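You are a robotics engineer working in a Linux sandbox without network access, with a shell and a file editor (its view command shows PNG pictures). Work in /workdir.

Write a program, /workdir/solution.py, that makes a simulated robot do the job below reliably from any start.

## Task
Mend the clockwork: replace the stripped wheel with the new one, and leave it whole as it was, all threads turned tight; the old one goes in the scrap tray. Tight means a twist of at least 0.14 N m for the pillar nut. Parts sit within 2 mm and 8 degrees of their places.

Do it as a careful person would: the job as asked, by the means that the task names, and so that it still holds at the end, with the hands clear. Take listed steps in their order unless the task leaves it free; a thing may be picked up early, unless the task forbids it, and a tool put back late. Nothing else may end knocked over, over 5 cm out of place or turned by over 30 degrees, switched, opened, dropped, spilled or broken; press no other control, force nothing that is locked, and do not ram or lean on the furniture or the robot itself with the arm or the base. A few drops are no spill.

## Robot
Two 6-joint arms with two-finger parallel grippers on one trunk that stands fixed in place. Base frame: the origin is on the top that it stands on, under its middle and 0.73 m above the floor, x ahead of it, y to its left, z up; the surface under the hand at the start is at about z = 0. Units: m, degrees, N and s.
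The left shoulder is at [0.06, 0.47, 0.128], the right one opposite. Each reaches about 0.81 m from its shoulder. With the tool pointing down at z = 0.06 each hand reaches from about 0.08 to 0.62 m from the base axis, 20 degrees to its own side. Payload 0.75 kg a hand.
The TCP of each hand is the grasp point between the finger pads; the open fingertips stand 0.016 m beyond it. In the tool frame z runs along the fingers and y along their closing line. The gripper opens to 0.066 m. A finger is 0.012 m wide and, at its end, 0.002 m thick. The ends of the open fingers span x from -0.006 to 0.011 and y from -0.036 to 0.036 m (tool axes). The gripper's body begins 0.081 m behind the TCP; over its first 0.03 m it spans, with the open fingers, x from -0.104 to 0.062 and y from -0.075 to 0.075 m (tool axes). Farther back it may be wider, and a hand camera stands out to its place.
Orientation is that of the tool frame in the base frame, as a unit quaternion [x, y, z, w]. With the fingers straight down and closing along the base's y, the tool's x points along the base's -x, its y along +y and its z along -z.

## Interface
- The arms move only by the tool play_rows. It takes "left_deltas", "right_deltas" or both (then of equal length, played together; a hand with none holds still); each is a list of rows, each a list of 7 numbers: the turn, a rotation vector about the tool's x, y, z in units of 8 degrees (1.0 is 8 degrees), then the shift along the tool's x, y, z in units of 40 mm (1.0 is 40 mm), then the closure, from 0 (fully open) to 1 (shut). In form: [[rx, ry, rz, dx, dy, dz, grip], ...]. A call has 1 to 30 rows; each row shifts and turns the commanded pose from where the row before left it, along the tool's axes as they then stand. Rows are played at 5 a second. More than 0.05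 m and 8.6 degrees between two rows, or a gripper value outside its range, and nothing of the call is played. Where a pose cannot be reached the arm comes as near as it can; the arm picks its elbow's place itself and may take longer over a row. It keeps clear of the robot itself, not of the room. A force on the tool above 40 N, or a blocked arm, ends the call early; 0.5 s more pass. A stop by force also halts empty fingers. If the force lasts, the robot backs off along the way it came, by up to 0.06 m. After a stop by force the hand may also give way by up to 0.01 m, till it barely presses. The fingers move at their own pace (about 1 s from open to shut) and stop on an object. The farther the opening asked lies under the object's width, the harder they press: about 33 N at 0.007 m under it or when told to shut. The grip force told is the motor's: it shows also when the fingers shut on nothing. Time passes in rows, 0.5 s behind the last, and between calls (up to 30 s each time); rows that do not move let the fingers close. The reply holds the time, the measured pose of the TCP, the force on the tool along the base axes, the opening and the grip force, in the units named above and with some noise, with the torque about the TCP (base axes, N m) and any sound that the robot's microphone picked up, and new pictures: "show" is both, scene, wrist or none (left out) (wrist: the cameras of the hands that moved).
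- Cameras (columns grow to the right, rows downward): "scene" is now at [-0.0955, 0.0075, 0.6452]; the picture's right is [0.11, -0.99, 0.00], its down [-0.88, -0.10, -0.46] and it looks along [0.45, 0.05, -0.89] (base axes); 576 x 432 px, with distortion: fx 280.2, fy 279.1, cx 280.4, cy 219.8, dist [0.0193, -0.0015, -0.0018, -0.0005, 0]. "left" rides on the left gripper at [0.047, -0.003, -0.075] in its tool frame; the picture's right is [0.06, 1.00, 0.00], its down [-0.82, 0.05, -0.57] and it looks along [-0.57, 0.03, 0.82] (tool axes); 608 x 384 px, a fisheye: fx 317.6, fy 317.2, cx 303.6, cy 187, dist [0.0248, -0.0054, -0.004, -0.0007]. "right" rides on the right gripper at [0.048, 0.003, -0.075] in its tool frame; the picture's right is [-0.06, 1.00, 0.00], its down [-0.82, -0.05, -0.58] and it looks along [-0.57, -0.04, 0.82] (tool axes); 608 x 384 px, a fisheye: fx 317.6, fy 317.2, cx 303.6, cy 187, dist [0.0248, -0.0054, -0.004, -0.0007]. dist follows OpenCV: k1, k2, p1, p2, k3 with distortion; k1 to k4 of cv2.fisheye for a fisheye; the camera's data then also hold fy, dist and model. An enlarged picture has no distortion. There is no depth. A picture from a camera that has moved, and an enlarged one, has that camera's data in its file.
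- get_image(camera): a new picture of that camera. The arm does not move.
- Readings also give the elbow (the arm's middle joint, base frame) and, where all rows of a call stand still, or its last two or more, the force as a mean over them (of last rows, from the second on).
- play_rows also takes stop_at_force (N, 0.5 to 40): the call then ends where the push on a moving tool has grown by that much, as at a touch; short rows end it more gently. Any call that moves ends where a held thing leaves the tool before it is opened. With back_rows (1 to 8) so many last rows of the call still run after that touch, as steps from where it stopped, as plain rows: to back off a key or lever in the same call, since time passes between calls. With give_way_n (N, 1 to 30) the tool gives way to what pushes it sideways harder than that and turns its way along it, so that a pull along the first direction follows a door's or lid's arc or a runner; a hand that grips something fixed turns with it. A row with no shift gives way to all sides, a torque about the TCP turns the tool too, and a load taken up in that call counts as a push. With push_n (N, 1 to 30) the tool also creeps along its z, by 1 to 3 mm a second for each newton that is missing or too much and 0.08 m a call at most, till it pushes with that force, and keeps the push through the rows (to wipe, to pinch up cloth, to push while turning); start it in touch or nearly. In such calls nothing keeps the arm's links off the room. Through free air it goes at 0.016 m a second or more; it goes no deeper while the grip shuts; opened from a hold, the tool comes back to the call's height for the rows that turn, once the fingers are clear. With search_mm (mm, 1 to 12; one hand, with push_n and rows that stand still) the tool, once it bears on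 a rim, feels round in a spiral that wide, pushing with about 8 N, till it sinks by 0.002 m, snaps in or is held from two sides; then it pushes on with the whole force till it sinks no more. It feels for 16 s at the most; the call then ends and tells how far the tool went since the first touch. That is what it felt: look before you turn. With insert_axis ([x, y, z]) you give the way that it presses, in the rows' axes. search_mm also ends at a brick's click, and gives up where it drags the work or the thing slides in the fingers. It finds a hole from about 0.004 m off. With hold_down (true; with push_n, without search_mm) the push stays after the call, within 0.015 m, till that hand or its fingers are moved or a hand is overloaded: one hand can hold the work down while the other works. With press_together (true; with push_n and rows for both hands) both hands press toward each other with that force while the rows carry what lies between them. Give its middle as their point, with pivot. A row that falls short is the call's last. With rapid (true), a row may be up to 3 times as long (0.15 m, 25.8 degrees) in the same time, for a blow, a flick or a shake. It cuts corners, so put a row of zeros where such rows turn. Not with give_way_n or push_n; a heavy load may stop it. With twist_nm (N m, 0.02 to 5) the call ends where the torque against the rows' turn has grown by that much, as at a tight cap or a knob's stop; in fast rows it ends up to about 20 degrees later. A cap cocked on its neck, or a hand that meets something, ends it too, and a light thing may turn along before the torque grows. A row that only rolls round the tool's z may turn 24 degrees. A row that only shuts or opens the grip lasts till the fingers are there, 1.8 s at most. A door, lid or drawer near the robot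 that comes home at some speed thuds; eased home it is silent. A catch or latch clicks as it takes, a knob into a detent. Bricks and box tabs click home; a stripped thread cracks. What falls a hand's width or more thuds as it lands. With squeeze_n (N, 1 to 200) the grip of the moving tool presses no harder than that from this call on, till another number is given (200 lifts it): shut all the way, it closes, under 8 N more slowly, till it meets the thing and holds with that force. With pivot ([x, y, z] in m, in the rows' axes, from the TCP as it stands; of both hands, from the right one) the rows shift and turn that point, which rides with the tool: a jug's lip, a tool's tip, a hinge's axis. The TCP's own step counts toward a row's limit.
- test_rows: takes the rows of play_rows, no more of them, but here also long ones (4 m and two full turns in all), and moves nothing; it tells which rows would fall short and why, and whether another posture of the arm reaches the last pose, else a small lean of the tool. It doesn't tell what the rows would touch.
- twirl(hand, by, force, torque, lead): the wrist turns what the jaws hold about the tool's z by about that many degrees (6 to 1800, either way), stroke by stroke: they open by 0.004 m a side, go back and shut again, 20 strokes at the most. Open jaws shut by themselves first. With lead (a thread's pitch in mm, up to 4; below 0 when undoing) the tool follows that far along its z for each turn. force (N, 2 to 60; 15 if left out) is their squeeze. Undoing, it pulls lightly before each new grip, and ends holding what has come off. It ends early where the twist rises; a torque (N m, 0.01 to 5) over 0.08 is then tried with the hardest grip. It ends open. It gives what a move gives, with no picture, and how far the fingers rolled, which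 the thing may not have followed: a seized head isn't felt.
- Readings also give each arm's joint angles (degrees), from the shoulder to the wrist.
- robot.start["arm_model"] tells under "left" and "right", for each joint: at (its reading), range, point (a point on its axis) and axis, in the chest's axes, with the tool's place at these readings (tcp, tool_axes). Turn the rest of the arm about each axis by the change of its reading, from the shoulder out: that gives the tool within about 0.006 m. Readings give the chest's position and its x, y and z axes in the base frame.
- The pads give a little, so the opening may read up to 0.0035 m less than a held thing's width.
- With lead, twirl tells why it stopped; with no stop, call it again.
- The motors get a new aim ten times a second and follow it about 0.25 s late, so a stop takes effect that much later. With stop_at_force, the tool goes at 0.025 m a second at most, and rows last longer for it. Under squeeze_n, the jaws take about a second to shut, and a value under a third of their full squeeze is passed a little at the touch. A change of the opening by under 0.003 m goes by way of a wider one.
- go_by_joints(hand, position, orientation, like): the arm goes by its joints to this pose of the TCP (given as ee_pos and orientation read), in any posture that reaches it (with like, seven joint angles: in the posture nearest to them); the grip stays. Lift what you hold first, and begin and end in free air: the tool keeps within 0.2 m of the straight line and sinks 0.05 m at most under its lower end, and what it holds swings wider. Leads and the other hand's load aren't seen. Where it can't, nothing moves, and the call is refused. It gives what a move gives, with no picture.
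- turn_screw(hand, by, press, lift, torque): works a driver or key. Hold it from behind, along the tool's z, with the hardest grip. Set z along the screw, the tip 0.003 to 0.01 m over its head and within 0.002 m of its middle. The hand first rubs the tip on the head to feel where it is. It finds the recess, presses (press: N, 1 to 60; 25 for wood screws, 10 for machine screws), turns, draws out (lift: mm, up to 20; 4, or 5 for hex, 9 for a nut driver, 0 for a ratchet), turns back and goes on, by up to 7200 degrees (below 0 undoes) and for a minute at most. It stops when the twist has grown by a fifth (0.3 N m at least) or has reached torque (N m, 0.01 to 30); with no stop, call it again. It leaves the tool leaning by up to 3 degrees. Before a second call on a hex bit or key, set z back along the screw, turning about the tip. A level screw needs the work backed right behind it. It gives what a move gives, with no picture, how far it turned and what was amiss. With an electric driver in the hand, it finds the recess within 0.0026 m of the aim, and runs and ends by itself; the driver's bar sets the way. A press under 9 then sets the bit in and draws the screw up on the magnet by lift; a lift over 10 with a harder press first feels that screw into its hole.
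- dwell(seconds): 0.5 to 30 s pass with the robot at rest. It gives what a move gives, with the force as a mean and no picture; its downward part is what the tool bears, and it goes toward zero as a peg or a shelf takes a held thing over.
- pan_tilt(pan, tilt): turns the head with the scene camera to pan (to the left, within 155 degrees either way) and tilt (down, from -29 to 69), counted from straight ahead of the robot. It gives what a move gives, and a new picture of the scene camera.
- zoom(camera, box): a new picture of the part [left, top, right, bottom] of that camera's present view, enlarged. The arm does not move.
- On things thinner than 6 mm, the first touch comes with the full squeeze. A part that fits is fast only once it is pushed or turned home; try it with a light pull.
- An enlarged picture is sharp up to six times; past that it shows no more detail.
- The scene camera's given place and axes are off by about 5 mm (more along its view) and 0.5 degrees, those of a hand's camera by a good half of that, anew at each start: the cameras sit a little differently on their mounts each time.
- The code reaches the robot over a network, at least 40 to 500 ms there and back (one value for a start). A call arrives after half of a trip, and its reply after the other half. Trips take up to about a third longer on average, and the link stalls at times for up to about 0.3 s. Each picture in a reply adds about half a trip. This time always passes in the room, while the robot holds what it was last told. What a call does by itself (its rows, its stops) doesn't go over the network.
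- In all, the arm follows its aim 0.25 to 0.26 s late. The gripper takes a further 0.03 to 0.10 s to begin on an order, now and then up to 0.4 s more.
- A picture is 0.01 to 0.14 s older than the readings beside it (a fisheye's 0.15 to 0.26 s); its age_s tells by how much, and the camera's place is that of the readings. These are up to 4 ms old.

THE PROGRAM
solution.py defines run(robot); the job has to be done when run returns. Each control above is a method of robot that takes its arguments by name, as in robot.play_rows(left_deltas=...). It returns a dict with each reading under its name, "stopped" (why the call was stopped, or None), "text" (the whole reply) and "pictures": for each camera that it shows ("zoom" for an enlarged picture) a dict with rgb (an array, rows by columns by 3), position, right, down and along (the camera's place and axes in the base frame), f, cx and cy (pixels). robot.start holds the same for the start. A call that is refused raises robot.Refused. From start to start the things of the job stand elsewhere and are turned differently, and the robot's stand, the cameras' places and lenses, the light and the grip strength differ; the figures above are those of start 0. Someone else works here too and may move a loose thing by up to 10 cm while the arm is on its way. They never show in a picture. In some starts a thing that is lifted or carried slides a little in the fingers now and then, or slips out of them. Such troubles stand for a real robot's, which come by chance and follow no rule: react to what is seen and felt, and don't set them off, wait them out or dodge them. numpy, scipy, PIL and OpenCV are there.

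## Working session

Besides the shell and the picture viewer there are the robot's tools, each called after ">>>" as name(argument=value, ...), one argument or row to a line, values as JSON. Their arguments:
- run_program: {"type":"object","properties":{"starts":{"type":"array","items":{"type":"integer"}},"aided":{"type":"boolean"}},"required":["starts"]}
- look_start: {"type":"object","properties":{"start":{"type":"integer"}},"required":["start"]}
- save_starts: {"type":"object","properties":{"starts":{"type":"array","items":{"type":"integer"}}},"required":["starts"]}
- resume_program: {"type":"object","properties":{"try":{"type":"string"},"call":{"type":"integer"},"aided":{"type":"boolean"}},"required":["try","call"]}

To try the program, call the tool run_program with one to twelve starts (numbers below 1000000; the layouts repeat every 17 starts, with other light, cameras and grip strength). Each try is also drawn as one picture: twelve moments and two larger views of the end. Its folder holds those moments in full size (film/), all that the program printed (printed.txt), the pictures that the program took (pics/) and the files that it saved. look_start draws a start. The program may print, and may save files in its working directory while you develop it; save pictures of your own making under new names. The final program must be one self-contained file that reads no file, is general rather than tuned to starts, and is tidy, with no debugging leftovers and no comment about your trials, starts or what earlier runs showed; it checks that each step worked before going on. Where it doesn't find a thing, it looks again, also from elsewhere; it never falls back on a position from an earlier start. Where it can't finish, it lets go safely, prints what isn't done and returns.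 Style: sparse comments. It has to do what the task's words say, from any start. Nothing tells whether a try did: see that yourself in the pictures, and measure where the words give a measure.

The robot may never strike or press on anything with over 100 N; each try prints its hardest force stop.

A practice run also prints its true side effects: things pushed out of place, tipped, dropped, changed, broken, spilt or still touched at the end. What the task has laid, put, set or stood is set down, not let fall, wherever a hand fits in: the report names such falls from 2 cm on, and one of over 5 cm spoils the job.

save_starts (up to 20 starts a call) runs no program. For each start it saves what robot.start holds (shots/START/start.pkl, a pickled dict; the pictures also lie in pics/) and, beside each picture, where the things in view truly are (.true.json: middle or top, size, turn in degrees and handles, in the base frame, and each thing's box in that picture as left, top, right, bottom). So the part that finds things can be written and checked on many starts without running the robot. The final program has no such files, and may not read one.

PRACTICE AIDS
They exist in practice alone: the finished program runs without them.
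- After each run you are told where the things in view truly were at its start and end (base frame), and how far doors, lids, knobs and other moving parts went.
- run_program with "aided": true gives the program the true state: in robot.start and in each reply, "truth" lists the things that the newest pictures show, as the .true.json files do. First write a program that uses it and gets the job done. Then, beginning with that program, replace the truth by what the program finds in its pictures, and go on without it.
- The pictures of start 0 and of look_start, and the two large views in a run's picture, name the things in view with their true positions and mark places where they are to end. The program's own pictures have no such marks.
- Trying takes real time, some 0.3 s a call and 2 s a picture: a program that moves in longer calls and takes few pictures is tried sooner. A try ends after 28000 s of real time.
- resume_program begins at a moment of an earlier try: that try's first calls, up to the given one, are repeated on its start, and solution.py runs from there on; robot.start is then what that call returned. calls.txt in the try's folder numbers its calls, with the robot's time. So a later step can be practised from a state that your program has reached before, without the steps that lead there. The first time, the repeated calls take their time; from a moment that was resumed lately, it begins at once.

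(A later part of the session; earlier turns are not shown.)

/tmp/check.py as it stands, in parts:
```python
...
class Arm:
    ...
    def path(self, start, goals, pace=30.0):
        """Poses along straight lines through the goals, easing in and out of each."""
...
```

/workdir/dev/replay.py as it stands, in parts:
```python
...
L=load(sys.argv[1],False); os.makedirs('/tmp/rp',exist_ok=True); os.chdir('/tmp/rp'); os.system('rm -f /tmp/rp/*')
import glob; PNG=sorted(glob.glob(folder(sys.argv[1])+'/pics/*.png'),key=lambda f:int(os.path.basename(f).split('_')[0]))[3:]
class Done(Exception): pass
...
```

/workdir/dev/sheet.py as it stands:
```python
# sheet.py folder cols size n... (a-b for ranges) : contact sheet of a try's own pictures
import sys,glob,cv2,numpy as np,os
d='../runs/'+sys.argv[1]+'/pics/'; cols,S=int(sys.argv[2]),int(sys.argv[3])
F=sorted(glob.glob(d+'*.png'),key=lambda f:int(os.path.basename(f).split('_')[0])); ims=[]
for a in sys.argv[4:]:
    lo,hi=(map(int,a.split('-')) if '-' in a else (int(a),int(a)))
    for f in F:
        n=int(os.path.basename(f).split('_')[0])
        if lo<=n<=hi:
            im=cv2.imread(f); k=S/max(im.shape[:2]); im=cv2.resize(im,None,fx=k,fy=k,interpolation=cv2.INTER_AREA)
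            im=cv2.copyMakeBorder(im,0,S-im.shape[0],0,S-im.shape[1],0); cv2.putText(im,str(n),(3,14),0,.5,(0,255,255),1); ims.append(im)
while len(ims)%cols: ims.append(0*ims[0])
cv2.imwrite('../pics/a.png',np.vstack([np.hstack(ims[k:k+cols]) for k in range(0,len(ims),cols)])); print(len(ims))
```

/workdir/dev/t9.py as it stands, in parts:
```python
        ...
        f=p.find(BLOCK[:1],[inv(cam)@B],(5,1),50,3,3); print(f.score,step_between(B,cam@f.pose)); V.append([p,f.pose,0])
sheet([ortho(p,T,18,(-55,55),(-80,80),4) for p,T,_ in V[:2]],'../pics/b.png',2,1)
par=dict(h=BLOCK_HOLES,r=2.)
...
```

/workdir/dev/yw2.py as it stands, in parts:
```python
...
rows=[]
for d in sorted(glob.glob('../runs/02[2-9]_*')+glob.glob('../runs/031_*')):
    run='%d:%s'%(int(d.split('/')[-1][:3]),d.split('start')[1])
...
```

View /workdir/pics/a.png

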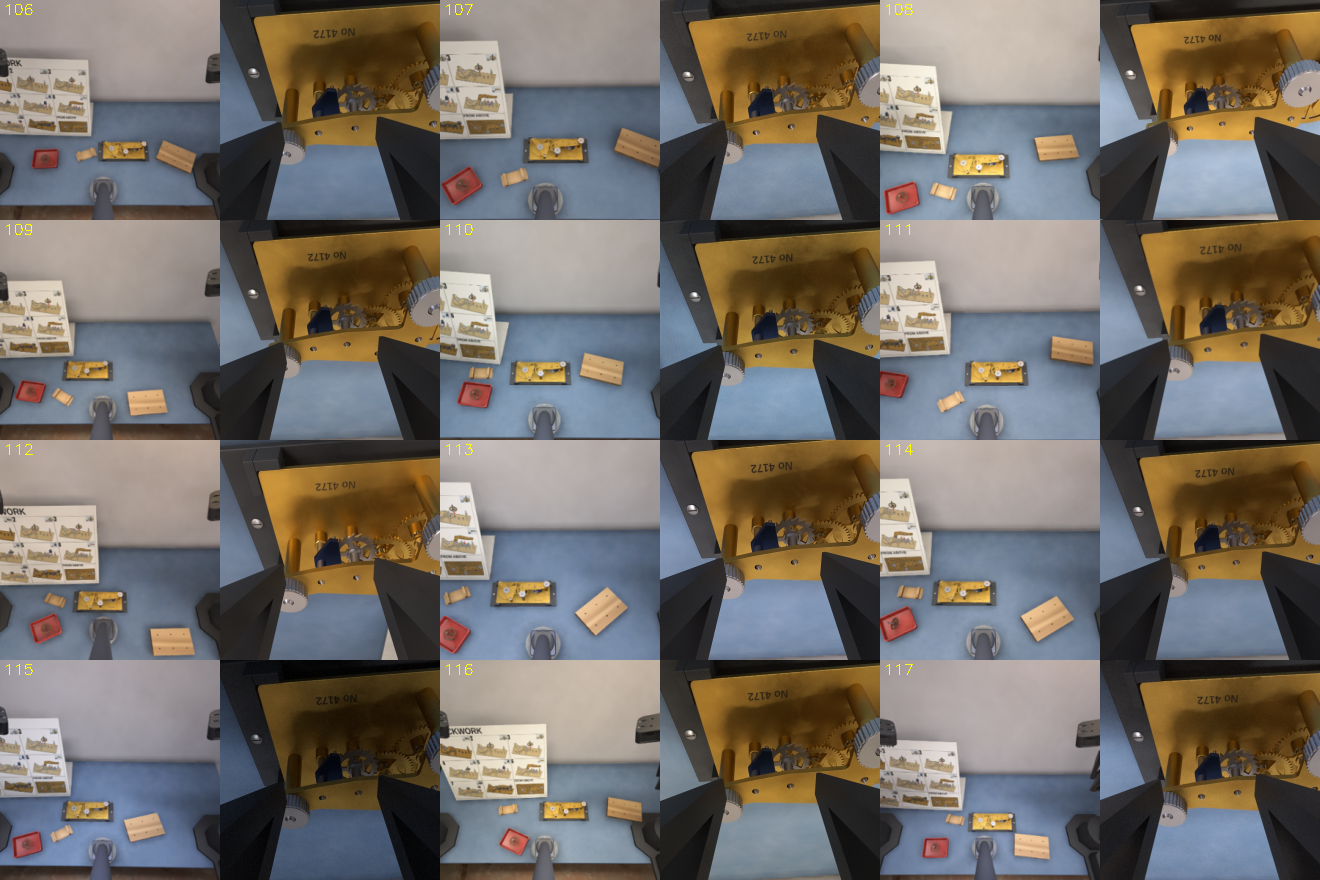

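```bash
cd /workdir/dev; python3 - <<'E'
import cv2,glob,os,numpy as np
rows=[];S=150
for d,n in [('033_start91',125),('033_start102',629),('034_start106',646),('034_start107',486),('034_start112',692),('034_start113',753),('034_start114',481)]:
    F=sorted(glob.glob('../runs/'+d+'/pics/*.png'),key=lambda f:int(os.path.basename(f).split('_')[0])); N=[int(os.path.basename(f).split('_')[0]) for f in F]; k=N.index(n); ims=[]
    for j in (k-3,k-2,k-1,k+2,k+3,k+5,k+6,k+7,k+8):
        im=cv2.imread(F[j]); q=S/max(im.shape[:2]); im=cv2.resize(im,None,fx=q,fy=q,interpolation=cv2.INTER_AREA)
        im=cv2.copyMakeBorder(im,0,S-im.shape[0],0,S-im.shape[1],0); cv2.putText(im,d.split('start')[1]+':'+str(N[j]),(3,14),0,.45,(0,255,255),1); ims.append(im)
    rows.append(np.hstack(ims))
cv2.imwrite('../pics/b.png',np.vstack(rows))
E
```

```text
(no output)
```

View /workdir/pics/b.png

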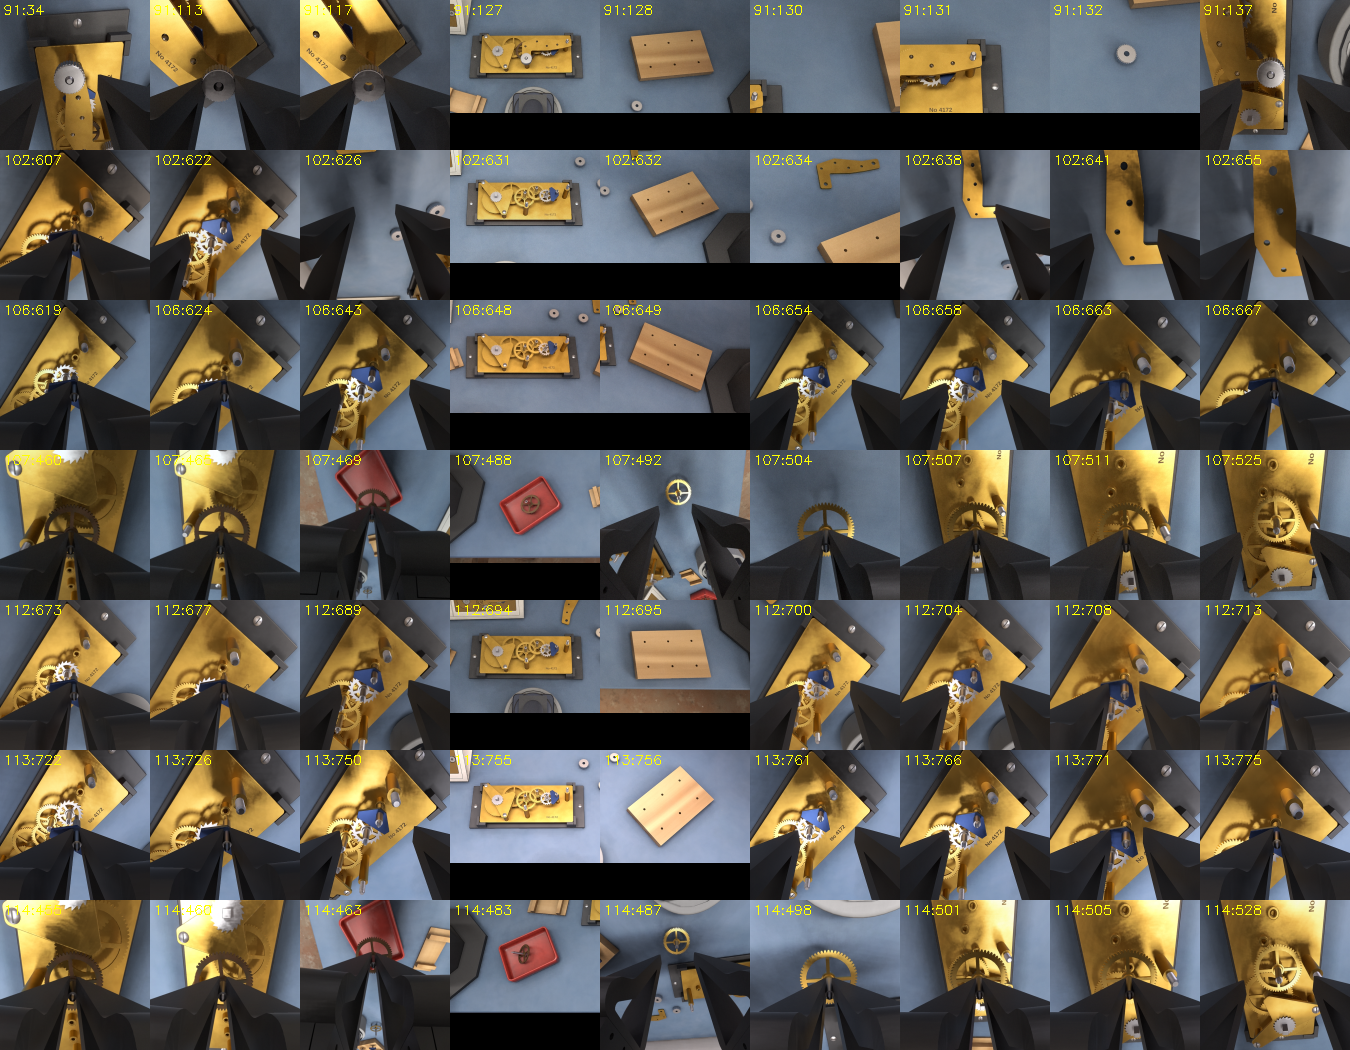

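```bash
cd /workdir; cmp solution.py runs/034_start117/solution.py && cmp solution.py runs/033_start91/solution.py && echo "solution.py is the tested file"; grep -n -E "truth|open\(|pickle|imwrite|trace" solution.py; grep -n "print(" solution.py
```

```text
solution.py is the tested file
1990:                    print(f"While clearing away: {trouble}")
1996:        print("Not done: " + "; ".join(undone) if undone else "The clockwork is mended.")
2005:        print(f"Giving up: {trouble}")
```

```bash
cd /workdir/dev; python3 sheet.py 034_start107 6 220 412-466; n=$(grep pan_tilt ../runs/034_start107/calls.txt | sed -n 2p | cut -d' ' -f1); sed -n "$((n-22)),$((n+8))p" ../runs/034_start107/calls.txt | awk '{printf "%s:%s:%s ", $1,$2,$4}'
```

```text
18
373:584.0:zoom 374:585.5:test_rows 375:586.8:play_rows 376:589.1:play_rows 377:589.2:zoom 378:591.2:play_rows 379:592.5:play_rows 380:592.6:zoom 381:594.3:play_rows 382:596.0:play_rows 383:597.2:play_rows 384:597.4:zoom 385:598.9:play_rows 386:600.4:play_rows 387:601.8:play_rows 388:602.0:zoom 389:604.0:play_rows 390:605.2:play_rows 391:606.3:play_rows 392:607.4:play_rows 393:608.4:play_rows 394:614.9:play_rows 395:616.1:pan_tilt 396:616.3:zoom 397:616.6:zoom 398:617.3:zoom 399:617.9:zoom 400:618.3:test_rows 401:619.4:play_rows 402:625.3:play_rows 403:625.5:zoom 
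```

View /workdir/pics/a.png

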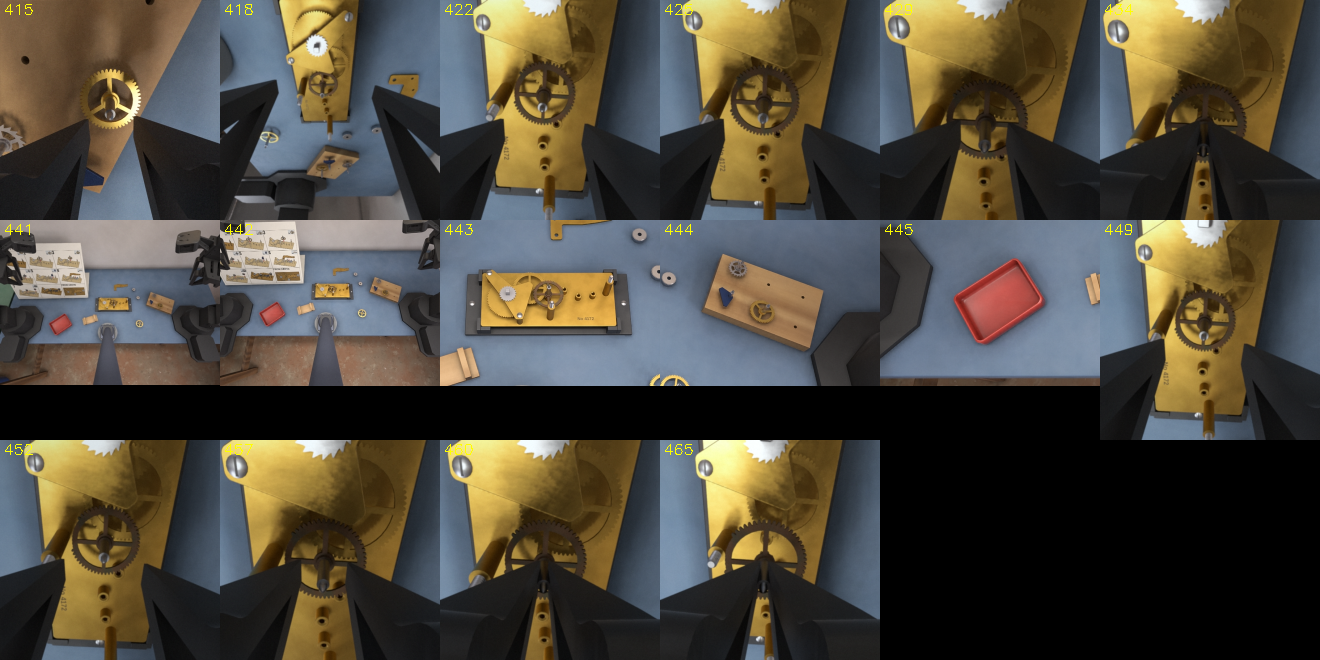

